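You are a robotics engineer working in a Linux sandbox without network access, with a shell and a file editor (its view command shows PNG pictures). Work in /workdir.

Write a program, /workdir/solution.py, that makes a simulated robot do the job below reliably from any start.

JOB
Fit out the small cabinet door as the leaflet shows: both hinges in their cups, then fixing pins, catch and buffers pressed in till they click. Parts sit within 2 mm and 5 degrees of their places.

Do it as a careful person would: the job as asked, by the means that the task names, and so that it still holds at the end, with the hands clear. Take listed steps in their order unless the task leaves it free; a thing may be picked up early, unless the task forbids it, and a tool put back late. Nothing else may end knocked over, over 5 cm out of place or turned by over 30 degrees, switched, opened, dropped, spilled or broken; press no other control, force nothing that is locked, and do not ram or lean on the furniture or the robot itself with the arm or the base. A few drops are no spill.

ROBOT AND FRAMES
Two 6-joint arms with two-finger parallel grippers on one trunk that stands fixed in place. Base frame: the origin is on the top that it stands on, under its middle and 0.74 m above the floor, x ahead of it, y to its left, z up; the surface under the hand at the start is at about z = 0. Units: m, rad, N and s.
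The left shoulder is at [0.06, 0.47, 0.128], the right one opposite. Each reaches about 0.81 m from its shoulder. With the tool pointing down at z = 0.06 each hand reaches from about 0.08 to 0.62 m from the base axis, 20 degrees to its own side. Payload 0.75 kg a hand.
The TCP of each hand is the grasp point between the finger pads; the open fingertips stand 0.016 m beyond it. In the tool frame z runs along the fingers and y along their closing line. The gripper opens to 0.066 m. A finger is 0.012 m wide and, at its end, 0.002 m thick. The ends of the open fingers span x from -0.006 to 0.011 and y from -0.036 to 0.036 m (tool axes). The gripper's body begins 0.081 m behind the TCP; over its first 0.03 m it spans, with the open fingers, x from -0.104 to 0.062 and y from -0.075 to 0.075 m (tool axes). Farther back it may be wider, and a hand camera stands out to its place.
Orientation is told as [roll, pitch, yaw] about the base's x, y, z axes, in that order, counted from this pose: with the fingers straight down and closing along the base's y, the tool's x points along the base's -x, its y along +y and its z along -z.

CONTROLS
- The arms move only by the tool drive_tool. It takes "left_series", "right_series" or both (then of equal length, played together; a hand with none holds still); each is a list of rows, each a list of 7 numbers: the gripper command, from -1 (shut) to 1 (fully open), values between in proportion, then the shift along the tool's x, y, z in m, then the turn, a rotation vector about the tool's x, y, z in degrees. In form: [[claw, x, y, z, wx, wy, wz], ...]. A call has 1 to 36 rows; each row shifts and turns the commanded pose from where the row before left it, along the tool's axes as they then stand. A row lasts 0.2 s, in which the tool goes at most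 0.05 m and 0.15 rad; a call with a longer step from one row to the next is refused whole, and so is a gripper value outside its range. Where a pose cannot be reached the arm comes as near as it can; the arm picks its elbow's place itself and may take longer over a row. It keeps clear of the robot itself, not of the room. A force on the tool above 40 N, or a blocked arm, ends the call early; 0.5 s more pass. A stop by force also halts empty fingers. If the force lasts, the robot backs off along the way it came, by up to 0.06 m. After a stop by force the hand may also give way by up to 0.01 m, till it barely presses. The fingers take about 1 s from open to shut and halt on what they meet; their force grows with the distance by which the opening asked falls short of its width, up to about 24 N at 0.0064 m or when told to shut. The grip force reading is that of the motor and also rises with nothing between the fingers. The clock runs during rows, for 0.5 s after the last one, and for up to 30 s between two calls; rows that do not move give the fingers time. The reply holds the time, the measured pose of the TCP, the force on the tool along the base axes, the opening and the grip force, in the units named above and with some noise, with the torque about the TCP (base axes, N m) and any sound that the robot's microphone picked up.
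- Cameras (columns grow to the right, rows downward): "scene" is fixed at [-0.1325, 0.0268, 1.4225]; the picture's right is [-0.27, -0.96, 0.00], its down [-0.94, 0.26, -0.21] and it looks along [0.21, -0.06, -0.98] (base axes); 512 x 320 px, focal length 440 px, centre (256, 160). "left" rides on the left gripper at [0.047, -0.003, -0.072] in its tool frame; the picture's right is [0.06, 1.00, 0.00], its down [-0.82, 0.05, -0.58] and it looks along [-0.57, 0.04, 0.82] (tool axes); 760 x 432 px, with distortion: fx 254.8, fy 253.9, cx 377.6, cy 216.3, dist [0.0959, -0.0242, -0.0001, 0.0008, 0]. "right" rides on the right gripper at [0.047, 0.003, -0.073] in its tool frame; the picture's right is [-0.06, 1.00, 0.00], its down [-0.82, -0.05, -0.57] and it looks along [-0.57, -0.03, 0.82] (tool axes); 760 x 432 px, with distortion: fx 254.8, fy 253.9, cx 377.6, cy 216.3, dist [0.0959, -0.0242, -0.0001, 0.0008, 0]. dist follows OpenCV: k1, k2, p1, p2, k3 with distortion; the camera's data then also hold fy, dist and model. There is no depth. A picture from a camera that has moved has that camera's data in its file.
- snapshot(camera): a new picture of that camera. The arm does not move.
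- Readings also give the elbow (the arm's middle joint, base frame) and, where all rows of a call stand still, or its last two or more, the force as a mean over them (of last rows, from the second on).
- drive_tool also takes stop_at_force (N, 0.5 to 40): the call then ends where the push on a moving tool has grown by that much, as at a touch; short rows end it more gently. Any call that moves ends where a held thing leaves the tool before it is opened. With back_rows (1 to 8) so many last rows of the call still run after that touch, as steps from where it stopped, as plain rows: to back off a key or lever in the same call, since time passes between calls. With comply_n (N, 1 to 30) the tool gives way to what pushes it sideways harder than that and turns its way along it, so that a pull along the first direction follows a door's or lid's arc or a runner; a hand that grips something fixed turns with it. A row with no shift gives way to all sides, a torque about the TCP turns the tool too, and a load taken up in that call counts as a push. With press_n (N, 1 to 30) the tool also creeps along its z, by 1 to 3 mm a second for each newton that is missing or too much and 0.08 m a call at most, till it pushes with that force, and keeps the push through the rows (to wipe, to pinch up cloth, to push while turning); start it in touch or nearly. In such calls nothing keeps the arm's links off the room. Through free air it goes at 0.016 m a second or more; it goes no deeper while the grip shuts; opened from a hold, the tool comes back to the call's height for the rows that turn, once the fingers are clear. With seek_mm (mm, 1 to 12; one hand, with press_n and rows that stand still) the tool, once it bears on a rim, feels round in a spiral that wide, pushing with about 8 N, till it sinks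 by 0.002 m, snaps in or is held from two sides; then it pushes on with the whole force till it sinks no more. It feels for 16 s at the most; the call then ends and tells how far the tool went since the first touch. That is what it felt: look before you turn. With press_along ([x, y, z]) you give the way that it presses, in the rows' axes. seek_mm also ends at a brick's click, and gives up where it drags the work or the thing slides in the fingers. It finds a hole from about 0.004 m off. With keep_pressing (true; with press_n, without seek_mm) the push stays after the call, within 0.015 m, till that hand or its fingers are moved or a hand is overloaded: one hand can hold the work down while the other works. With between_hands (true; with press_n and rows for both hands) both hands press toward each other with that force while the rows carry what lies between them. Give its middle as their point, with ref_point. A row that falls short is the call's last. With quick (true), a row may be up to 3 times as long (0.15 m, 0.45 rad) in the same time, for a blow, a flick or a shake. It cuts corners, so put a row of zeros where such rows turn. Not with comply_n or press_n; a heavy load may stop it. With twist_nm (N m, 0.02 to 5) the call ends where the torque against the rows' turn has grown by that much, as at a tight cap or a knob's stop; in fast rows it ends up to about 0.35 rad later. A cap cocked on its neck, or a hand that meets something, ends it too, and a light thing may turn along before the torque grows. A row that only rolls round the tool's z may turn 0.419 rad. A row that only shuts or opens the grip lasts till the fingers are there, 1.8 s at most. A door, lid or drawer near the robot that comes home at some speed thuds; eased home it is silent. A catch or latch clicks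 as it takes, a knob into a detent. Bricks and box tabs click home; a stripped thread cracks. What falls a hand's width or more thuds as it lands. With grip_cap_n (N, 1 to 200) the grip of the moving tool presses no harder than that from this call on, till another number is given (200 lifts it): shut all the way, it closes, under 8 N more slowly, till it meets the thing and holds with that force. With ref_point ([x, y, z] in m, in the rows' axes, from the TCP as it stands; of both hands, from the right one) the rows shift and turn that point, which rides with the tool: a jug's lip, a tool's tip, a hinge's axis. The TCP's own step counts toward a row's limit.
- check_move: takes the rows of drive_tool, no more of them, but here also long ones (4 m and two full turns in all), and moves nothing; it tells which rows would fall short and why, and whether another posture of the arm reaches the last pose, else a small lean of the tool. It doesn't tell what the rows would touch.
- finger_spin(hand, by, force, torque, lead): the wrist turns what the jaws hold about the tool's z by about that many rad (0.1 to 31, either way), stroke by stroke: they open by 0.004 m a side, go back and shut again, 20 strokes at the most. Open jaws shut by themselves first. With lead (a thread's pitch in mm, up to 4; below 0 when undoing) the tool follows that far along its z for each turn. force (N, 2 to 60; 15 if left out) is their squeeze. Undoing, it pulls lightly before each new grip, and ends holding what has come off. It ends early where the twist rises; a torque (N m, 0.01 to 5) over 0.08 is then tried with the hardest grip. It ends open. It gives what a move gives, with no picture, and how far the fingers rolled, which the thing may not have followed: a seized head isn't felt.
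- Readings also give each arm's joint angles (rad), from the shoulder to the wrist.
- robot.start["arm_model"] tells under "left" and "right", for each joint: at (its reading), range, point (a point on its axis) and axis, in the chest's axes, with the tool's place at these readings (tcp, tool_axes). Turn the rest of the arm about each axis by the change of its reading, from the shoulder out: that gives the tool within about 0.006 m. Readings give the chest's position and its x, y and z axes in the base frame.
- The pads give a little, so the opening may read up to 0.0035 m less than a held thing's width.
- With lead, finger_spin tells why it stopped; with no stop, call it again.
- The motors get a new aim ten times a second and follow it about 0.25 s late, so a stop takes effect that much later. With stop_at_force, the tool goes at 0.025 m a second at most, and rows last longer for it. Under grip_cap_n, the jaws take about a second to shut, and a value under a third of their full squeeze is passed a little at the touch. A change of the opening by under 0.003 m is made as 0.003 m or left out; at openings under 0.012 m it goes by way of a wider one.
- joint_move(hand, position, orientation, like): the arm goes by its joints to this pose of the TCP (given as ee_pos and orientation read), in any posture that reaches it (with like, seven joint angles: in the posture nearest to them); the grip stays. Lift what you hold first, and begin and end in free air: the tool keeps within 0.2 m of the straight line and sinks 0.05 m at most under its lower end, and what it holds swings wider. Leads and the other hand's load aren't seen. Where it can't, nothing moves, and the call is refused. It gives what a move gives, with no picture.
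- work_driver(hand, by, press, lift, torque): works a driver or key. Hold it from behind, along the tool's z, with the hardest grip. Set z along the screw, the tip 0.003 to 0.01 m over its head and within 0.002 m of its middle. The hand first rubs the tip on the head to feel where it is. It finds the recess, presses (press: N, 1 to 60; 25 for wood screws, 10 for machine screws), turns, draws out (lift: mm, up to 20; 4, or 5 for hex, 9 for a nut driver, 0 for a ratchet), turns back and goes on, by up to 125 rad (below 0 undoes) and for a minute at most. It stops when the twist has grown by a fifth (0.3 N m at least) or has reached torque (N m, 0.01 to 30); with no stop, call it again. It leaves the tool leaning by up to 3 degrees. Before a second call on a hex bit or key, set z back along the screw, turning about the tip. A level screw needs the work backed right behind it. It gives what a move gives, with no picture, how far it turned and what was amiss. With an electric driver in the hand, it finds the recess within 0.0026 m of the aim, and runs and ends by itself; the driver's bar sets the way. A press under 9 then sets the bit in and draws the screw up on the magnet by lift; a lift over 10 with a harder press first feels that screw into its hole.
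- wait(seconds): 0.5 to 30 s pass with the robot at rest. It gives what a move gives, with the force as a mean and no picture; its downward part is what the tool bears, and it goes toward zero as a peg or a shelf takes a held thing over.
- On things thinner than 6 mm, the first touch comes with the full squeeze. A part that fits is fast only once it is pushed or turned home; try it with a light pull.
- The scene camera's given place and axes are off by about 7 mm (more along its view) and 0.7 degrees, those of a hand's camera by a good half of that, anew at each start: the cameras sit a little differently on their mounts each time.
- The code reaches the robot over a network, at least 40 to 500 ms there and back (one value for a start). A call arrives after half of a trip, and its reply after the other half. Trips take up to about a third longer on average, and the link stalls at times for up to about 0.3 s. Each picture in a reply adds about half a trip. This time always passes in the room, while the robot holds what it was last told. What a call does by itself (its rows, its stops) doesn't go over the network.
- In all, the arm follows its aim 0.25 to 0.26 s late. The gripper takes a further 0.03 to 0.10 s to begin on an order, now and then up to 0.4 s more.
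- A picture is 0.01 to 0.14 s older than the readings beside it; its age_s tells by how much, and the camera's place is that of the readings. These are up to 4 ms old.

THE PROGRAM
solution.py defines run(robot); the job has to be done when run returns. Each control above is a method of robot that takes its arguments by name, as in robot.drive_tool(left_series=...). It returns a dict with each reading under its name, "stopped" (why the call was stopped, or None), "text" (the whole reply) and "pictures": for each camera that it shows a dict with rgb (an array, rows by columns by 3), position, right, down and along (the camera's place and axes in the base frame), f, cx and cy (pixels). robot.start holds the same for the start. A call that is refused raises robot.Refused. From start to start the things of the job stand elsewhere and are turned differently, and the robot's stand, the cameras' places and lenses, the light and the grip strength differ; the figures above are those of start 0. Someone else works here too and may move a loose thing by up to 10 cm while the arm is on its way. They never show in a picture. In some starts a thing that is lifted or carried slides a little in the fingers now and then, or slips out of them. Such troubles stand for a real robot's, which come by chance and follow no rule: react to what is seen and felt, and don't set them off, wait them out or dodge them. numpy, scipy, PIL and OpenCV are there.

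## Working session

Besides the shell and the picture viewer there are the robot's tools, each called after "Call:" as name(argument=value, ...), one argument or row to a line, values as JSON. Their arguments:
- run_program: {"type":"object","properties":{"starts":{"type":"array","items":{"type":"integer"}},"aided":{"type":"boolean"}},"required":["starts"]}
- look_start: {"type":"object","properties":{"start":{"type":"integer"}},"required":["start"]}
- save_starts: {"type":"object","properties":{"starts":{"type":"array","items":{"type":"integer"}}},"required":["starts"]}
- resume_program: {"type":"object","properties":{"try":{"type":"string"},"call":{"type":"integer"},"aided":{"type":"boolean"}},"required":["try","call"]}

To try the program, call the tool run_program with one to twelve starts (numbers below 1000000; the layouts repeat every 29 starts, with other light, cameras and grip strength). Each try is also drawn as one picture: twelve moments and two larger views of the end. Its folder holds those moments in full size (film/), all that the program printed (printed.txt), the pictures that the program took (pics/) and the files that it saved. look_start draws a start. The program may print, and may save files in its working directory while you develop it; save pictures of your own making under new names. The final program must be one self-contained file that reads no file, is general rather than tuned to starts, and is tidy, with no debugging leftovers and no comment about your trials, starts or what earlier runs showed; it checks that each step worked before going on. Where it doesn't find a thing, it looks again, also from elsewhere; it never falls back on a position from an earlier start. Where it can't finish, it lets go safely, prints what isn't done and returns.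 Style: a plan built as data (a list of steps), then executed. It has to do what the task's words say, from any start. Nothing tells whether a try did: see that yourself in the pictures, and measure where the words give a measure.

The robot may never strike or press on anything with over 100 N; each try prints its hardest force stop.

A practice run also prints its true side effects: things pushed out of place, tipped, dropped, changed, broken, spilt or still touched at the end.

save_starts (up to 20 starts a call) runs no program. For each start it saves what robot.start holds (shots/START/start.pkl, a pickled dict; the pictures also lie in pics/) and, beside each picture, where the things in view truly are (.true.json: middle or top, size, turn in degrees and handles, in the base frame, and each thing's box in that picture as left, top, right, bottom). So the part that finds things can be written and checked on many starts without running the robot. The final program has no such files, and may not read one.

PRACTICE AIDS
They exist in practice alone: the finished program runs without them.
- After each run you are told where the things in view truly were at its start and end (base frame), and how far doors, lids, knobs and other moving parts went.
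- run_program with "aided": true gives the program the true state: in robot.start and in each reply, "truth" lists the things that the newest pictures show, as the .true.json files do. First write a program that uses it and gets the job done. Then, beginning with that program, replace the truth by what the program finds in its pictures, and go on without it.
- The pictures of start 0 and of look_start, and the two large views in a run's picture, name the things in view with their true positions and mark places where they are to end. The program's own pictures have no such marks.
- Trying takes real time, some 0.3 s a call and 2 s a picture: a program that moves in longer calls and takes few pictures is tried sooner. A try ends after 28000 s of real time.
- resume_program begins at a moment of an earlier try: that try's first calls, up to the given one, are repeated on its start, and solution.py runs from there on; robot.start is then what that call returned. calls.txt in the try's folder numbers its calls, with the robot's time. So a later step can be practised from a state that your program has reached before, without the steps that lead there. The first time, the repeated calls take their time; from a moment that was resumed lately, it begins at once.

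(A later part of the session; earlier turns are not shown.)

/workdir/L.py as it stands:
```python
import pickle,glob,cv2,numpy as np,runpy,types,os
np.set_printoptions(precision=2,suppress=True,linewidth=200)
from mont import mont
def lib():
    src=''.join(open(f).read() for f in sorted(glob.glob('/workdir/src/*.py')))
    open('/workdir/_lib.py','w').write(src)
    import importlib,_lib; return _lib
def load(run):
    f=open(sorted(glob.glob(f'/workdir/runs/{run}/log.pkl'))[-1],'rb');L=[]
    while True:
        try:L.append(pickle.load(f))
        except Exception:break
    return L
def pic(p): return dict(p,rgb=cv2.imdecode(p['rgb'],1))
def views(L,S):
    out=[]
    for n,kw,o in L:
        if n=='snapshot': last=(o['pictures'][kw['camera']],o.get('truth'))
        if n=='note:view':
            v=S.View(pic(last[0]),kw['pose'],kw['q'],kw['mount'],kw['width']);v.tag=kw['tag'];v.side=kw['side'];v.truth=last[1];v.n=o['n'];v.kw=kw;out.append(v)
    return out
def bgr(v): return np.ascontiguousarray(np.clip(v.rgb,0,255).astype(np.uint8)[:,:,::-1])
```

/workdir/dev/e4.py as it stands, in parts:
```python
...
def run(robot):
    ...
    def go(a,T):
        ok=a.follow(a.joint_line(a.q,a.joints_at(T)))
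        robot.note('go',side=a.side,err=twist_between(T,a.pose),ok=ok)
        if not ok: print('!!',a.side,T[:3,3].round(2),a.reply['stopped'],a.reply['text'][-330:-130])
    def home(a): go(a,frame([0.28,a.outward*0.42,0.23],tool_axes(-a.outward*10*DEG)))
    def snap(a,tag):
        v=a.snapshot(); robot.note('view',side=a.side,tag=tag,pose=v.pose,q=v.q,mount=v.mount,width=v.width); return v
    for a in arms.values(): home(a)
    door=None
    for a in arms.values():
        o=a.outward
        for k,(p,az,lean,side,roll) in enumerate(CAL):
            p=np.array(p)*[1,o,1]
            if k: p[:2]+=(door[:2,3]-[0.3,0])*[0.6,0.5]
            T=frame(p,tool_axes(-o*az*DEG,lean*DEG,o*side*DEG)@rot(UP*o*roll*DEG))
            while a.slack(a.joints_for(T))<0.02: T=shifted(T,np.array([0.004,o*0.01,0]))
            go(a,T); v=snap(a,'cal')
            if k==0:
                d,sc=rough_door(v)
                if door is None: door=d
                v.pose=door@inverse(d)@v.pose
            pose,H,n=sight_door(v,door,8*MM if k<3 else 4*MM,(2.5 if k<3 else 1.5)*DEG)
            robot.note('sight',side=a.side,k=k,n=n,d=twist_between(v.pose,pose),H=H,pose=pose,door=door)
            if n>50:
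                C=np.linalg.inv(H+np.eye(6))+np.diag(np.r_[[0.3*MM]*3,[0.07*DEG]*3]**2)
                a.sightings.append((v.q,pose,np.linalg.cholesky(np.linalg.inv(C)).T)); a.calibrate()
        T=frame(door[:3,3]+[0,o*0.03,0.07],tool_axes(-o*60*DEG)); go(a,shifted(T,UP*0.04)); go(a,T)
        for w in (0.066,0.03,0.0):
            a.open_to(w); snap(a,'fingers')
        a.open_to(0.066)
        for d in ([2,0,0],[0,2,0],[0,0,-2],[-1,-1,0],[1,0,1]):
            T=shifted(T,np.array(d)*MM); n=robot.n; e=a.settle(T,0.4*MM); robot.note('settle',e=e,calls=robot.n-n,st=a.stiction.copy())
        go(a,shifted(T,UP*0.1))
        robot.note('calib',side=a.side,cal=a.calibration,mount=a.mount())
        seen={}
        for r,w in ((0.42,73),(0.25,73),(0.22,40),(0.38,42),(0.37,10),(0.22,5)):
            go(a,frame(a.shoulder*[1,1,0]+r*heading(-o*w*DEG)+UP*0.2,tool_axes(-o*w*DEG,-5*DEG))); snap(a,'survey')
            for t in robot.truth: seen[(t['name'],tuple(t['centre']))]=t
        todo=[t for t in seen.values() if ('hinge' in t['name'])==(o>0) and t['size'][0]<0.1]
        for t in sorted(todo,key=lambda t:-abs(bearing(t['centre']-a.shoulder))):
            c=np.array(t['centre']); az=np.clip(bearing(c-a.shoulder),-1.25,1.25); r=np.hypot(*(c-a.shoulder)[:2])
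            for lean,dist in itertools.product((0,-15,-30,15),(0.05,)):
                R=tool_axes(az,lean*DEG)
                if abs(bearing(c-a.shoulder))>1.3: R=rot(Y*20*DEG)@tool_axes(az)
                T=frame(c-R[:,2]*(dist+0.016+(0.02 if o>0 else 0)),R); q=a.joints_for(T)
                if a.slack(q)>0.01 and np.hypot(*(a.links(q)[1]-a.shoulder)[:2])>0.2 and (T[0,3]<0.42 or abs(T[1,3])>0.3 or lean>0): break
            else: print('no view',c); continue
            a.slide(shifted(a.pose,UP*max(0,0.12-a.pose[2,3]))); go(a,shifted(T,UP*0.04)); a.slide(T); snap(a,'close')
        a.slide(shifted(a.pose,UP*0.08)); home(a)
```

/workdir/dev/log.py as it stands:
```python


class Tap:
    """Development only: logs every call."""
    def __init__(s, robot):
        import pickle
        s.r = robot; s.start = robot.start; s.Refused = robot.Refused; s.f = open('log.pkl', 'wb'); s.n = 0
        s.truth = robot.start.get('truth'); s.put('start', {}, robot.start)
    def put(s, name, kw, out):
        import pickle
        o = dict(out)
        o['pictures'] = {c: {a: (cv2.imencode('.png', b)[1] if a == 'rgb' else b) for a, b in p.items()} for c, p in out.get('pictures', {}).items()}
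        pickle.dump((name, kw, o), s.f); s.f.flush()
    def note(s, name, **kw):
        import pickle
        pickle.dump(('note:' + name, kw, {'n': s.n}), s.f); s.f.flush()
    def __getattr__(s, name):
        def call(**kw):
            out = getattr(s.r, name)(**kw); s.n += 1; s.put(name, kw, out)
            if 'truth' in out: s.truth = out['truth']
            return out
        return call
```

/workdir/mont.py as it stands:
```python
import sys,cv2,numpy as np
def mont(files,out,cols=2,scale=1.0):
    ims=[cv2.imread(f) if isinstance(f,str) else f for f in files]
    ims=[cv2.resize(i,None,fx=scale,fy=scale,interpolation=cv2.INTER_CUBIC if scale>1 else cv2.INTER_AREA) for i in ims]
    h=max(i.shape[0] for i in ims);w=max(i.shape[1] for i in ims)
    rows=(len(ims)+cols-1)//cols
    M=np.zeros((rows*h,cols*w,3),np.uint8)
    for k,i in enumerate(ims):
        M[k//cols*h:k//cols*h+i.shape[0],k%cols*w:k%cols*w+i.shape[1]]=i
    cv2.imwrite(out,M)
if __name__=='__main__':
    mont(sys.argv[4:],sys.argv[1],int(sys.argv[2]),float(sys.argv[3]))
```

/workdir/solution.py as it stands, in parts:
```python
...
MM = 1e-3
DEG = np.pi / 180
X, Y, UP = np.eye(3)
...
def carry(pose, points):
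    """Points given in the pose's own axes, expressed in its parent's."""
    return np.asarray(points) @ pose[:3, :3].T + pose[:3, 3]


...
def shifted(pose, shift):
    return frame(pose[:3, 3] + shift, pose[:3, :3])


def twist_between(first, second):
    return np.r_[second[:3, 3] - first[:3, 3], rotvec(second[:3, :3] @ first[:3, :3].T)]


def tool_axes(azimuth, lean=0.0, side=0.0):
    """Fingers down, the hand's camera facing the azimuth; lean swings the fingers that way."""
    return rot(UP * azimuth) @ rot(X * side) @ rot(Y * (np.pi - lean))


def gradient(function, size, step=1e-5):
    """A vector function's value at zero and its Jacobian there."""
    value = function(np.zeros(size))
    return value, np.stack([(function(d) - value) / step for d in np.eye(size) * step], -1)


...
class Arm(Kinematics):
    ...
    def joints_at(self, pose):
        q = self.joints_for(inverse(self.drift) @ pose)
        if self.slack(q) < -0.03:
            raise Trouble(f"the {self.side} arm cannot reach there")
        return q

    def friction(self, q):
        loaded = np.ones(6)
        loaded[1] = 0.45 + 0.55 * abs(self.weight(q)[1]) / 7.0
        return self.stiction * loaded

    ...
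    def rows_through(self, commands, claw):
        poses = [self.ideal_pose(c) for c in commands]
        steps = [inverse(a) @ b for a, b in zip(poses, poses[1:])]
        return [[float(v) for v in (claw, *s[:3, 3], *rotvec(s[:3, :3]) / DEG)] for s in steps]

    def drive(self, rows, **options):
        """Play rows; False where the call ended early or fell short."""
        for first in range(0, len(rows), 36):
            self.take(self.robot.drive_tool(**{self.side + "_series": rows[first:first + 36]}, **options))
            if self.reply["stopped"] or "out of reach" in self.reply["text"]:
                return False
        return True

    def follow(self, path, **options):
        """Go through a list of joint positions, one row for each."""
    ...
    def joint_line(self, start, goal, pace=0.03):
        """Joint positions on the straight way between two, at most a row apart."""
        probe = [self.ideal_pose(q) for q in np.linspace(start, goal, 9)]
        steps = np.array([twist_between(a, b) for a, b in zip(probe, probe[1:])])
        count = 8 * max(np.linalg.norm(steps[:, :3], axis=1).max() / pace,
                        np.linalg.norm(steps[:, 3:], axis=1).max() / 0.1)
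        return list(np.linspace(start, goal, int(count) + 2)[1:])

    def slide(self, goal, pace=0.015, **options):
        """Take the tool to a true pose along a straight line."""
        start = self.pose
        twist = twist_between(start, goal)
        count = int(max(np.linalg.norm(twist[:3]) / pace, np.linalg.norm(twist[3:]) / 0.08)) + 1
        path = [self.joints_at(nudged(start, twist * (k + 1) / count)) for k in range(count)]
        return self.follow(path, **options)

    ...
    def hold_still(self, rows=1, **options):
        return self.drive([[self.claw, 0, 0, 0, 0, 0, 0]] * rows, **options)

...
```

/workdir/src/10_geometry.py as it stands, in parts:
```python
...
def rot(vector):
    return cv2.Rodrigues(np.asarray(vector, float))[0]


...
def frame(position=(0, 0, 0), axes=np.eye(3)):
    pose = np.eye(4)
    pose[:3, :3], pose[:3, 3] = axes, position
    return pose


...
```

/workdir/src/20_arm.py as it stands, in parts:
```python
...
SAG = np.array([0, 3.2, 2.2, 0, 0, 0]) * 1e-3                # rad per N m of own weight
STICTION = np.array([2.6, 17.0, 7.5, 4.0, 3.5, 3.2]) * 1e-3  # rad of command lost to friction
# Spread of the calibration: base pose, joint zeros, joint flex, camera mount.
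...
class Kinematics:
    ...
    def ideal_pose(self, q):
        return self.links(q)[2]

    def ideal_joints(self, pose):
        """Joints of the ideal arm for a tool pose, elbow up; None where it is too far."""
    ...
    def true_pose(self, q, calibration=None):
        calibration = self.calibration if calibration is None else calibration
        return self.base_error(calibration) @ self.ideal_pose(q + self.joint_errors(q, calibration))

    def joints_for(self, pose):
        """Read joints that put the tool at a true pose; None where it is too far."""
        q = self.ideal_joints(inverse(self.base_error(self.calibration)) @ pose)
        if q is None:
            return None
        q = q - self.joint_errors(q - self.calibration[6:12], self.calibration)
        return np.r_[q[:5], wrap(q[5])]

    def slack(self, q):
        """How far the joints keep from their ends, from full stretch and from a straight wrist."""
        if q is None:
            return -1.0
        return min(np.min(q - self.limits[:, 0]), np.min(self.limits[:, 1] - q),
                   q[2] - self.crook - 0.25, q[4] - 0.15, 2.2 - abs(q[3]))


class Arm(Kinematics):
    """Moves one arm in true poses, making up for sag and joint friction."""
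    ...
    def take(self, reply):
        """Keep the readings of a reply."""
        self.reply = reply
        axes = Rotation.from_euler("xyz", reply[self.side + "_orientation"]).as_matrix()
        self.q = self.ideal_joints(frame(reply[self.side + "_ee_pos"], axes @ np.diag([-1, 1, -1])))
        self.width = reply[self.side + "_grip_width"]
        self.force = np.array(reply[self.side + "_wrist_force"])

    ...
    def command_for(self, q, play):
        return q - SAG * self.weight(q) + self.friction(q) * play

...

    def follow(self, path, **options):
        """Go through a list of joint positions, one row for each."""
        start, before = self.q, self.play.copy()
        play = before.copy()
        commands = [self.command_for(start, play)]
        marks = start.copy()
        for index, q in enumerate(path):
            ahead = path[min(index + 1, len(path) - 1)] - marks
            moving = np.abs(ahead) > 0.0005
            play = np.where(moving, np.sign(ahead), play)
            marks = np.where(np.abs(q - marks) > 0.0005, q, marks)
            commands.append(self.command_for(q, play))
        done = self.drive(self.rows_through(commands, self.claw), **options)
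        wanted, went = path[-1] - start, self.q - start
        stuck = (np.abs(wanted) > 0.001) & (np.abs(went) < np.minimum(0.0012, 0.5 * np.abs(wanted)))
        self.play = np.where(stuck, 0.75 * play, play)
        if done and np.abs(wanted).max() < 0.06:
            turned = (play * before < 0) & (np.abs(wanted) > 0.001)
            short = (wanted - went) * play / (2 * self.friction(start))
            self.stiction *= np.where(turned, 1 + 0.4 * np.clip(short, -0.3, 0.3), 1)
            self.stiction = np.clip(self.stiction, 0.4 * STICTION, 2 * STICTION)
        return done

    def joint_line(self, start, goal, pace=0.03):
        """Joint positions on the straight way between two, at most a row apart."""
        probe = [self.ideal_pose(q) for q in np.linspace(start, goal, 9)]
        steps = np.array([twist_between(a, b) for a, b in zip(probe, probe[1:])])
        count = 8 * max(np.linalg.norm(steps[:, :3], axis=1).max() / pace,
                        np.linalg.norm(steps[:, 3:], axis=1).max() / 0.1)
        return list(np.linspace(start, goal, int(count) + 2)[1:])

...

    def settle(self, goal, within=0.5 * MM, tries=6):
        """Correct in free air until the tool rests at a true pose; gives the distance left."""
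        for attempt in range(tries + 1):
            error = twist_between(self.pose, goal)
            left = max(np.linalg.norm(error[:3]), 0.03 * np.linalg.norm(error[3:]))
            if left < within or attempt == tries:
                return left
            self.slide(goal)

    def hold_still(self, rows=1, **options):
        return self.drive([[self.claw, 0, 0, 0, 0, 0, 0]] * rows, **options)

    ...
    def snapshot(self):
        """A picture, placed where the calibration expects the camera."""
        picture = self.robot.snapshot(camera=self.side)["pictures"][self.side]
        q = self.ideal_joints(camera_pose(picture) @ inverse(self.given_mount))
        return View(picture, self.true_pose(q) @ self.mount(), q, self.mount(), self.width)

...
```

```bash
cd /workdir; cat > an7.py <<'E'
from L import *
S=lib();np.set_printoptions(precision=1,suppress=True,linewidth=200,formatter={'float':lambda x:'%6.1f'%x})
import sys
L=load(sys.argv[1]);side=sys.argv[2]
class R: start=dict(L[0][2],pictures={c:pic(p) for c,p in L[0][2]['pictures'].items()})
a=S.Arm(R,side);T=None;on=False
for n,kw,o in L:
    if n=='note:view' and kw['tag']=='fingers' and kw['side']==side:on=True
    if n=='note:calib' and on:break
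    if n=='note:settle' and on:print('--')
    if n=='drive_tool' and side+'_series' in kw:
        q0=a.q;a.take(o)
        if on:
            if T is None: T=a.ideal_pose(a.command_for(q0,np.zeros(6)))
            c0=a.ideal_joints(T)
            for r in kw[side+'_series']: T=T@S.frame(r[1:4],S.rot(np.radians(r[4:])))
            c=a.ideal_joints(T)
            print('dcmd',(c-c0)*1e3,'dq',(a.q-q0)*1e3,'off',(c-a.command_for(a.q,np.zeros(6)))*1e3,len(kw[side+'_series']),o['t'])
E
python3 an7.py 007_start0 right
```

```text
dcmd [   0.0    0.0    0.0    0.0    0.0    0.0] dq [  -1.5    0.0    1.3   -0.0   -1.3    0.5] off [   1.5   -0.0   -1.3    0.0    1.3   -0.5] 1 156.9
dcmd [   0.0    0.0    0.0    0.0    0.0    0.0] dq [  -0.2    1.5   -1.3    0.3    1.8   -0.3] off [   1.7   -1.5   -0.0   -0.3   -0.5   -0.2] 1 158.3
dcmd [   0.0    0.0    0.0    0.0    0.0    0.0] dq [  -0.1   -0.0    2.9   -0.7   -6.8    0.4] off [   1.8   -1.5   -2.9    0.4    6.4   -0.6] 1 160.2
dcmd [   6.2  -37.7  -21.1   13.8   10.0   10.8] dq [   2.2   -0.1  -13.0   13.9   11.3    7.6] off [   5.8  -39.0  -11.0    0.3    5.0    2.6] 1 161.0
dcmd [  -6.0   -6.4   21.4  -14.6  -14.9   -9.2] dq [  -0.2   -6.1   11.6   -9.9  -10.3   -4.6] off [   0.0  -39.4   -1.3   -4.4    0.4   -2.0] 1 161.9
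dcmd [  -1.6   41.5  -15.5    8.4    7.2    6.3] dq [  -2.0    1.5   -3.2   -0.3   -0.3   -0.9] off [   0.4    0.5  -13.5    4.2    7.9    5.2] 1 162.7
dcmd [   6.2    2.8   -0.4    3.2    2.7    2.1] dq [   1.5    6.6   -7.4    6.3    9.3    5.7] off [   5.1   -3.1   -6.5    1.1    1.4    1.6] 1 163.8
dcmd [  -0.4  -42.2   19.3  -10.7  -13.7   -9.5] dq [   1.2   -5.7   17.2   -8.4  -18.4   -2.1] off [   3.5  -39.7   -4.4   -1.2    6.0   -5.8] 1 164.7
dcmd [  -6.5   39.3  -20.3   10.7   16.4   -1.5] dq [  -4.2    1.6  -11.0    8.5   13.8   -9.8] off [   1.2   -2.0  -13.7    1.0    8.6    2.4] 1 165.5
--
dcmd [   8.4    7.8  -12.2   -9.5    2.8   16.0] dq [   4.0    5.4  -16.2   -4.4    5.9   11.6] off [   5.6    0.5   -9.7   -4.2    5.6    6.8] 1 166.4
dcmd [   0.0    2.3   14.5    0.4   -8.0   -7.7] dq [   3.5    0.6    4.2   -6.1   -3.8    1.0] off [   2.1    2.2    0.5    2.3    1.4   -1.9] 1 167.2
dcmd [  -7.8    6.4    0.1   11.8    5.1   -3.9] dq [  -3.5    3.6    1.7    8.3    0.3   -4.3] off [  -2.2    5.1   -1.1    5.9    6.2   -1.6] 1 168.1
dcmd [  -0.1  -39.5  -12.1   -6.5    0.4    7.6] dq [  -0.7    2.1   -7.1    2.1    5.9    3.6] off [  -1.6  -36.5   -6.0   -2.7    0.8    2.4] 1 168.9
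dcmd [   5.1   -3.9   14.3   -4.0  -10.1   -7.9] dq [   2.6   -2.5    6.0   -8.0   -8.5   -1.3] off [   0.9  -37.9    2.4    1.3   -0.8   -4.2] 1 169.8
dcmd [  -6.3   -1.5   -9.3    9.4    7.0   -1.1] dq [  -3.1   -1.1   -0.3    4.4    2.7   -2.2] off [  -2.3  -38.3   -6.6    6.2    3.5   -3.1] 1 170.6
--
dcmd [   5.3   40.3   12.7   -0.4   -9.5    7.1] dq [  -0.5    1.3   -0.7    2.4    1.0   -1.1] off [   3.5    0.7    6.9    3.4   -7.1    5.1] 1 171.4
dcmd [   2.3   -0.3    5.9   -7.8   -7.0    2.2] dq [   1.0    0.4    3.4   -2.9   -2.3    1.7] off [   4.9   -0.0    9.4   -1.4  -11.8    5.6] 1 172.3
dcmd [   0.8  -40.6    2.5    0.1   -4.7    0.5] dq [   0.6    1.0    4.8    0.8   -6.8    0.7] off [   5.0  -41.6    7.1   -2.0   -9.6    5.4] 1 173.1
dcmd [   0.2   -1.8  -12.9   -0.5    7.2   -0.3] dq [   1.3   -5.2   -0.5   -0.8    0.8   -0.6] off [   3.9  -38.2   -5.3   -1.8   -3.2    5.7] 1 173.9
dcmd [  -5.5   43.2   -5.2    0.5    3.0    0.2] dq [  -1.2   -1.3    1.3    0.5   -2.0    2.8] off [  -0.4    6.2  -11.8   -1.8    1.8    3.1] 1 174.9
dcmd [   0.0    4.9   -4.3   -0.3    3.9   -9.2] dq [  -0.2   13.0  -13.5   -0.9    7.8    1.7] off [  -0.2   -1.8   -2.6   -1.3   -2.0   -7.8] 1 175.7
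--
dcmd [   5.6  -54.6   29.5    5.5  -13.0   -3.2] dq [   2.2  -10.0   16.1    2.1   -6.6   -5.0] off [   3.1  -46.5   10.7    2.1   -8.4   -6.0] 1 176.6
dcmd [  -4.9   -3.2    2.0   -6.3   -1.0    9.4] dq [  -2.1   -3.2    3.2    1.8   -2.4   -2.4] off [   0.3  -46.5    9.6   -6.0   -7.0    5.8] 1 177.4
--
dcmd [  -0.7   43.2  -17.7   -3.3   11.0    2.5] dq [  -0.7    1.0   -5.3   -4.1    0.1    7.2] off [   0.3   -4.3   -2.8   -5.2    3.8    1.1] 1 178.3
dcmd [   0.1   -0.4   -0.5    6.3    6.0  -13.1] dq [   0.5    0.9    0.0   -1.2    2.0   -6.3] off [  -0.0   -5.7   -3.3    2.3    7.8   -5.8] 1 179.1
dcmd [  -0.4  -43.3   -1.6    2.1    3.7    9.4] dq [   0.3    1.0   -5.0    3.8    8.6    2.1] off [  -0.7  -49.9    0.1    0.7    2.9    1.5] 1 180.1
dcmd [  -0.7   -2.2   16.3   -7.3  -11.7   -0.5] dq [   0.1   -6.2   12.2   -8.0   -9.8    1.3] off [  -1.5  -46.0    4.2    1.4    1.1   -0.3] 1 180.9
dcmd [  -0.6   47.0  -17.7   10.9    9.6   -9.3] dq [  -0.8   -0.3    1.2    9.1   -2.5   -1.8] off [  -1.4    1.2  -14.7    3.1   13.1   -7.9] 1 181.8
dcmd [  -0.0    9.8   -8.9   -7.2    6.8   -0.1] dq [   0.0    9.4   -7.7   -3.3    7.6   -8.5] off [  -1.4    1.7  -16.0   -0.8   12.3    0.5] 1 182.6
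--
dcmd [  -0.2  -52.8 -331.5   -0.1  332.0   16.0] dq [   1.6  -14.2 -341.1   -3.6  338.8   19.4] off [  -3.2  -37.0   -6.4    2.8    5.5   -2.9] 4 184.1
```

```bash
cd /workdir; cat > dev/e5.py <<'E'
def run(robot):
    robot=Tap(robot); rng=np.random.default_rng(1)
    a=Arm(robot,'right')
    for T in (frame([0.3,-0.02,0.08],tool_axes(1.1)),frame([0.25,-0.3,0.08],tool_axes(0.7))):
        a.follow(a.joint_line(a.q,a.joints_at(shifted(T,UP*0.1)))); a.slide(T)
        c=a.command_for(a.q,a.play); q0=a.q.copy(); play=a.play.copy()
        for k in range(60):
            mode=k//20
            e=rng.uniform(0.001,0.008,6)*np.where(rng.random(6)<0.5+(q0-a.q)*30,1,-1)*(rng.random(6)<0.7)
            new=np.where(e!=0,np.sign(e),play); take=(new-play)*a.friction(a.q); play=new
            d=take+e
            if mode==0: cs=[c,c+d,c+d]
            elif mode==1: cs=[c,c+0.75*take]+[c+0.75*take+(d-0.75*take)*s for s in(1/3,2/3,1,1)]
            else: cs=[c,c+0.6*take]+[c+0.6*take+(d-0.6*take)*s for s in(1/6,2/6,3/6,4/6,5/6,1,1)]
            qa=a.q; a.drive(a.rows_through(cs,1)); c=c+d; qb=a.q; pb=a.pose
            if k%4==0: a.hold_still(3)
            robot.note('id',mode=mode,e=e,take=take,dq=qb-qa,creep=twist_between(pb,a.pose),off=c-a.command_for(a.q,np.zeros(6)),q=a.q,J=gradient(lambda x:twist_between(a.ideal_pose(qa),a.ideal_pose(qa+x)),6)[1])
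        a.slide(shifted(T,UP*0.1))
E
cat src/*.py dev/log.py dev/e5.py > solution.py
cat > an8.py <<'E'
from L import *
import sys
np.set_printoptions(precision=1,suppress=True,linewidth=200,formatter={'float':lambda x:'%6.1f'%x})
for r in sys.argv[1:]:
  D=[kw for n,kw,o in load(r) if n=='note:id']
  for b in range(0,120,20):
    B=D[b:b+20];e,t,dq,off=(np.array([d[k] for d in B])*1e3 for k in('e','take','dq','off'))
    f=lambda m,x:np.array([np.mean(x[m[:,j],j]) for j in range(6)]);g=lambda m,x:np.array([np.std(x[m[:,j],j]) for j in range(6)])
    x=(dq-e)*np.sign(e)
    print(r,'mode',B[0]['mode'],'creep',np.abs([d['creep'][:3] for d in B[::4]]).mean(0)*1e3)
    print('  rev',f(t!=0,x),g(t!=0,x),' same',f((t==0)&(e!=0),x),g((t==0)&(e!=0),x),'still',g(e==0,dq))
E
```

```text
(no output)
```

Call:
run_program(
  starts=[9],
)

```text
start 9: the program ran to its end; ended at 266 s after 156 calls; force stops 0; side effects: none; picture: runs/008_start9/film.png
truly, at the start (base frame, m): pin-on hinge middle [0.141, 0.333, 0.015], turned 66.0 degrees; pin-on hinge middle [0.411, 0.213, 0.015], turned -100.0 degrees; fixing pin middle [0.325, -0.402, 0.006], turned 8.0 degrees; fixing pin middle [0.215, -0.509, 0.006], turned -57.0 degrees; door buffer middle [0.335, -0.29, 0.008], turned -99.0 degrees; press-in catch middle [0.236, -0.26, 0.008], turned -5.0 degrees; fittings box leaflet middle [0.508, 0.77, 0.133], turned -90.0 degrees; small cabinet door middle [0.28, -0.075, 0.009], turned -90.0 degrees; cabinet door leaflet middle [0.534, -0.07, 0.133], turned -99.0 degrees
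truly, at the end (base frame, m): pin-on hinge middle [0.141, 0.333, 0.015], turned 66.0 degrees; pin-on hinge middle [0.411, 0.213, 0.015], turned -100.0 degrees; fixing pin middle [0.066, -0.159, 0.006], turned 179.0 degrees; fixing pin middle [0.325, -0.402, 0.006], turned 8.0 degrees; door buffer middle [0.335, -0.29, 0.008], turned -99.0 degrees; press-in catch middle [0.236, -0.26, 0.008], turned -5.0 degrees; small cabinet door middle [0.28, -0.075, 0.009], turned -90.0 degrees; fittings box leaflet middle [0.508, 0.77, 0.133], turned -90.0 degrees; cabinet door leaflet middle [0.534, -0.07, 0.133], turned -99.0 degrees
```

```bash
cd /workdir; python3 an8.py 008_start9 2>&1 | grep -v -i warn
```

```text
008_start9 mode 0 creep [   0.1    0.4    0.6]
  rev [  -0.4   -3.0    3.8    3.9   -0.0    2.7] [   1.0    2.0    5.1    3.5    4.3    4.2]  same [  -0.9   -0.6   -1.2   -1.4    1.9    1.3] [   2.3    0.9    3.9    2.0    3.5    3.8] still [   2.2    1.6    2.2    2.8    3.7    2.6]
008_start9 mode 1 creep [   0.0    0.2    0.3]
  rev [  -0.6   -1.7    5.5    2.0    2.3    1.4] [   2.3    2.8    3.0    2.1    3.4    2.3]  same [   0.1   -0.9   -2.0   -3.5   -0.5   -2.1] [   2.1    3.7    4.9    1.1    3.0    3.0] still [   1.0    0.9    4.9    3.8    5.3    4.8]
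008_start9 mode 2 creep [   0.1    0.2    0.4]
  rev [  -0.6   -2.1    7.4    2.0    1.6    2.5] [   0.8    2.2    3.4    3.3    4.9    3.8]  same [  -0.8   -0.3   -0.3   -1.1    1.8    3.3] [   2.7    2.2    2.7    3.1    3.8    2.7] still [   1.6    2.1    1.7    3.5    4.1    0.9]
008_start9 mode 0 creep [   0.3    0.2    0.3]
  rev [   0.2   -1.9    1.9    1.8    0.2    5.4] [   2.5    2.7    3.1    2.6    2.6    4.3]  same [   1.1    0.5    0.4    2.0    1.0    3.9] [   3.3    2.5    2.5    3.0    1.4    1.4] still [   2.0    3.4    1.1    1.6    1.7    8.0]
008_start9 mode 1 creep [   0.3    0.2    0.3]
  rev [   1.4    0.1    3.7    2.5    1.8    5.3] [   2.5    2.3    1.7    4.1    3.1    5.8]  same [  -2.1   -0.3   -0.3   -0.2    0.9   -1.2] [   2.2    3.4    2.6    0.8    2.9    0.8] still [   2.2    1.7    2.0    3.6    3.5    4.4]
008_start9 mode 2 creep [   0.2    0.2    0.3]
  rev [   3.0   -1.7    2.7    3.6    2.7    4.5] [   2.3    2.9    2.2    5.8    2.6    5.9]  same [  -0.9    0.8   -3.3    1.8   -0.9    3.1] [   3.6    2.4    1.1    3.2    3.2    5.1] still [   1.5    0.5    1.3    4.8    2.1    5.8]
```

```bash
cd /workdir; cat > an9.py <<'E'
from L import *
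np.set_printoptions(precision=1,suppress=True,linewidth=200,formatter={'float':lambda x:'%5.1f'%x})
D=[kw for n,kw,o in load('008_start9') if n=='note:id']
for d in D[40:60]+D[100:112]: print('dc',(d['e']+d['take'])*1e3,'dq',d['dq']*1e3,'off',d['off']*1e3)
E
python3 an9.py
```

```text
dc [  0.0   5.8  -7.0 -11.7   6.0  12.7] dq [ -0.1   7.8  -4.3  -1.3   3.6   7.1] off [ -1.6  18.9  -6.9  -5.4   4.4   0.1]
dc [  0.0   0.0  20.1   9.5   0.0 -12.7] dq [  0.5   3.2   7.5   2.5   1.4 -10.0] off [ -2.1  15.7   5.7   1.6   3.0  -2.6]
dc [-11.9   0.0   6.6   0.0   0.0  10.2] dq [ -4.4   0.3   9.4   2.0  -0.7  14.2] off [ -9.6  15.3   2.8  -0.4   3.6  -6.5]
dc [  6.3   0.0   7.5 -14.5 -10.7   0.0] dq [  0.3  -0.3   5.7 -10.2  -9.7  -1.4] off [ -3.7  15.6   4.6  -4.8   2.6  -5.1]
dc [-11.6 -38.1   0.0   0.0   8.4 -13.3] dq [ -6.2  -1.8   1.6  -2.6  10.0  -7.8] off [ -8.7 -20.0   2.6  -2.2   0.6 -10.3]
dc [ 12.1  -6.2 -22.8   9.1   4.0   9.4] dq [  7.3  -4.5 -21.2   3.8  10.8   3.3] off [ -3.9 -21.7   1.1   3.1  -6.2  -4.2]
dc [ -6.2  -4.6  21.1   6.3 -12.9   0.0] dq [ -0.8  -5.4  12.1   4.3 -13.5   0.4] off [ -9.3 -20.9  10.1   5.1  -5.6  -4.6]
dc [ 12.2  -7.0   3.6   6.0  14.0   2.1] dq [  7.3  -6.0   7.0   3.0   4.1   6.7] off [ -4.5 -22.0   6.6   8.1   4.3  -9.2]
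dc [  4.3  -5.8 -18.4   7.5 -14.0  -9.5] dq [  0.9  -4.4 -13.8  12.0  -3.3 -13.6] off [ -0.9 -22.2   3.1   3.5  -6.5  -4.9]
dc [-10.0  -5.6  -1.8   0.0  -7.8  13.1] dq [ -3.6  -7.0   0.0   3.6  -9.0   5.5] off [ -7.3 -20.9   1.3  -0.1  -5.4   2.7]
dc [ -1.1   0.0  -2.6 -15.7   9.4   3.2] dq [ -2.3  -1.7  -1.6 -10.4   2.9   9.0] off [ -6.0 -19.3   0.3  -5.3   1.1  -3.1]
dc [  0.0   0.0   0.0   0.0 -12.3 -11.0] dq [ -0.4  -0.5  -2.4  -5.9   0.8  -5.1] off [ -5.7 -18.7   2.8   0.6 -12.0  -9.0]
dc [ -5.4  39.6   0.0   0.0   0.0  -6.9] dq [ -1.7   2.2  -1.5  -0.5 -10.8  -5.5] off [ -9.2  19.1   2.2   1.0   0.4 -10.2]
dc [ -2.7   0.0  19.7  13.0   0.0   0.0] dq [ -1.0   0.4  14.3   6.6   0.6  -1.5] off [-10.9  18.6   7.6   7.4  -0.2  -8.7]
dc [ -4.7   1.4   5.2 -10.8   0.0  13.9] dq [ -8.0   1.8   8.0  -2.6   1.1   6.6] off [ -7.6  18.3   4.8  -0.8  -1.3  -1.3]
dc [  0.0   5.0 -18.5  -2.6   8.8 -11.4] dq [ -0.5   7.4 -10.5  -2.1   8.0  -9.1] off [ -7.1  16.0  -3.3  -1.2  -0.5  -3.6]
dc [ 11.2   0.0  -5.7  -7.6   0.0  10.2] dq [  4.7   0.7  -1.6  -3.0  -2.3   5.4] off [ -0.9  14.5  -5.3  -5.8   0.5   1.0]
dc [  0.0   6.9  18.4  10.7   0.0  -7.9] dq [  3.7   1.9   8.5   1.6   1.6   0.3] off [ -4.6  19.5   4.5   3.3  -1.1  -7.3]
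dc [-12.4 -41.8 -22.4   0.0 -10.9  10.0] dq [ -7.3  -0.6 -16.9   3.7  -3.4   6.9] off [ -9.7 -21.7  -0.9  -0.4  -8.7  -4.2]
dc [ 11.8   0.0  20.3 -10.8   8.8   1.2] dq [  5.6  -4.7   8.8 -12.5   2.6   5.3] off [ -3.4 -17.1  10.5   1.3  -2.4  -8.3]
dc [ 13.1  -4.3  -6.8  12.4  13.8   0.0] dq [  9.0  -9.3  -4.7  12.6   9.7  -2.4] off [  5.6 -12.3  -6.2  -1.5   2.9   2.7]
dc [-13.1  29.3  21.9   0.0  -8.7   6.1] dq [ -7.3   9.7   8.2  -1.9  -7.8   1.6] off [ -0.3   7.4   7.4   0.4   2.0   7.3]
dc [  0.0 -28.8 -18.7 -14.3  -2.4   1.7] dq [ -1.5  -3.8  -5.6 -13.2  -0.3  11.2] off [  1.2 -17.6  -5.7  -0.7  -0.1  -2.2]
dc [ -3.5  27.1  -3.1  14.1  -6.9   0.0] dq [ -6.5  -1.1  -0.8  14.8  -5.6  -7.1] off [  4.3  10.6  -7.9  -1.4  -1.4   4.9]
dc [ -2.3   0.0  20.4   0.0   0.0   0.0] dq [ -0.1   2.6   7.8  -2.0  -1.4   7.9] off [  2.1   8.1   3.7   0.6   0.8  -3.0]
dc [  0.0   4.2 -19.8 -11.5   0.0 -11.4] dq [ -2.2   1.7  -6.7  -5.8   0.3 -20.2] off [  4.4  10.7  -9.4  -5.1   0.5   5.9]
dc [ -7.4 -30.1  17.0  -5.5  -3.3   8.9] dq [ -2.8  -2.4   0.1 -10.7  -0.4  12.8] off [ -0.3 -17.0   7.4   0.1  -2.4   2.0]
dc [  0.0  -5.6 -21.6  13.4  -4.3 -10.1] dq [  0.5  -9.0  -8.5  11.0  -2.8  -7.2] off [ -0.8 -13.6  -5.5   2.4  -3.9  -0.9]
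dc [ -5.2  24.7  20.7   0.0   0.0  13.6] dq [ -8.4   0.9   8.1   4.7  -0.2   7.1] off [  2.8  10.9   5.5  -2.3  -2.9   5.9]
dc [ 11.7   0.0   0.0 -11.3  13.3   6.3] dq [  9.2   1.6   1.8 -13.7   5.1  10.3] off [  5.3   9.2   3.7   0.2   5.3   1.9]
dc [  0.0 -30.3 -19.6  11.3   7.2  -9.1] dq [  1.5  -8.2  -7.0   9.3  13.8  -6.2] off [  3.8 -12.9  -8.8   2.2  -1.3  -0.9]
dc [  6.6  26.4   0.0   0.0   1.8  -1.9] dq [  6.1  -0.5  -1.8  -0.2  -1.7  -0.8] off [  4.3  13.9  -7.0   2.4   2.2  -2.0]
```

```bash
cd /workdir; python3 - <<'E'
s=open('src/20_arm.py').read()
a=s.index("    def follow(self");b=s.index("    def joint_line")
s=s[:a]+'''    def follow(self, path, **options):
        """Go through a list of joint positions, one row for each."""
        start, before = self.q, self.play
        play, marks = 0.4 * before, start
        commands = [self.command_for(start, before)]
        for index, q in enumerate(path):
            ahead = path[min(index + 1, len(path) - 1)] - marks
            play = np.where(np.abs(ahead) > 0.0007, np.sign(ahead), play)
            marks = np.where(np.abs(q - marks) > 0.0007, q, marks)
            commands.append(self.command_for(q, play))
        done = self.drive(self.rows_through(commands, self.claw), **options)
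        wanted, went = path[-1] - start, self.q - start
        lag = (commands[-1] - self.command_for(self.q, 0)) / self.friction(self.q)
        if not done:
            self.play = 0.5 * play
        elif np.abs(wanted).max() > 0.08:
            self.play = play
        else:
            driven = np.abs(play) == 1
            stuck = driven & (went * play < 0.001)
            self.play = np.clip(np.where(driven, 0.6 * lag + 0.4 * play, lag), -2, 2)
            self.play = np.where(stuck, 0.85 * play, self.play)
            turned = driven & (play * before < 0)
            self.stiction *= np.where(turned, 1 + 0.2 * np.clip(lag * play - 1, -0.4, 0.4), 1)
            self.stiction = np.clip(self.stiction, 0.5 * STICTION, 1.8 * STICTION)
        return done

'''+s[b:]
a=s.index("    def settle(self");b=s.index("    def hold_still")
s=s[:a]+'''    def settle(self, goal, point=(0, 0, 0.012), within=0.6 * MM, tries=8):
        """Correct in free air till a point of the tool is where the goal pose puts it.

        The joints move in small jerks, so each correction uses as few of them as it can.
        Gives the distance that is left.
        """
        def miss(change):
            pose = self.drift @ self.true_pose(self.q + change)
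            return np.r_[(carry(pose, point) - carry(goal, point)) * [1, 1, 0.7],
                         0.025 * twist_between(goal, pose)[3:]]

        for attempt in range(tries + 1):
            error, slope = gradient(miss, 6)
            left = np.linalg.norm(error)
            if left < within * (1 + attempt / tries / 2) or attempt == tries:
                return left
            options = []
            for chosen in list(itertools.product((0, 1), repeat=6))[1:]:
                change = -np.linalg.lstsq(slope * chosen, error, rcond=None)[0] * chosen
                change = np.sign(change) * np.maximum(np.abs(change), 0.7 * JERK)
                scatter = np.sum((slope * chosen * JERK) ** 2)
                options.append((np.sum((error + slope @ change) ** 2) + 0.6 * scatter, change))
            change = min(options, key=lambda option: option[0])[1]
            steps = 2 + int(np.abs(change).max() / 0.04)
            self.follow([self.q + change * min(k + 1, steps) / steps for k in range(steps + 1)])

'''+s[b:]
s=s.replace("STICTION = np.array([2.6, 17.0, 7.5, 4.0, 3.5, 3.2]) * 1e-3  # rad of command lost to friction","STICTION = np.array([2.6, 17.5, 5.8, 2.8, 2.8, 2.0]) * 1e-3  # rad of command lost to friction\nJERK = np.array([1.6, 1.8, 2.4, 2.8, 2.8, 3.5]) * 1e-3       # rad by which a small move scatters")
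open('src/20_arm.py','w').write(s)
s=open('dev/e4.py').read()
s=s.replace("        ok=a.follow(","        if a.slack(a.joints_for(T))<0: robot.note('skip',T=T); return\n        ok=a.follow(")
s=s.replace("T=frame(door[:3,3]+[0,o*0.03,0.07],tool_axes(-o*60*DEG))","T=frame(door[:3,3]*[1,0.3,1]+[0,o*0.05,0.07],tool_axes(-o*60*DEG))")
s=s.replace("a.settle(T,0.4*MM)","a.settle(T)").replace("(0.42,73),(0.25,73)","(0.42,70),(0.25,70)")
s=s.replace("            a.slide(shifted(a.pose,UP*max(0,0.12-a.pose[2,3]))); go(a,shifted(T,UP*0.04)); a.slide(T); snap(a,'close')","            try: a.slide(shifted(a.pose,UP*max(0,0.12-a.pose[2,3]))); go(a,shifted(T,UP*0.04)); a.slide(T); snap(a,'close')\n            except Trouble: pass")
s=s.replace("a.slide(shifted(a.pose,UP*0.08)); home(a)","go(a,shifted(a.pose,UP*0.08)); home(a)")
s=s.replace("        if not ok: print('!!',a.side,T[:3,3].round(2),a.reply['stopped'],a.reply['text'][-330:-130])","        if not ok: print('!!',a.side,T[:3,3].round(2),a.reply['stopped'])")
s=s.replace("    door=None\n","    door=None; seen={}\n").replace("        seen={}\n","")
s=s.replace("v=a.snapshot(); robot","v=a.snapshot(); seen.update({(t['name'],tuple(t['centre'])):t for t in robot.truth}); robot")
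open('dev/e4.py','w').write(s)
E
cat src/*.py dev/log.py dev/e4.py > solution.py
```

```text
(no output)
```

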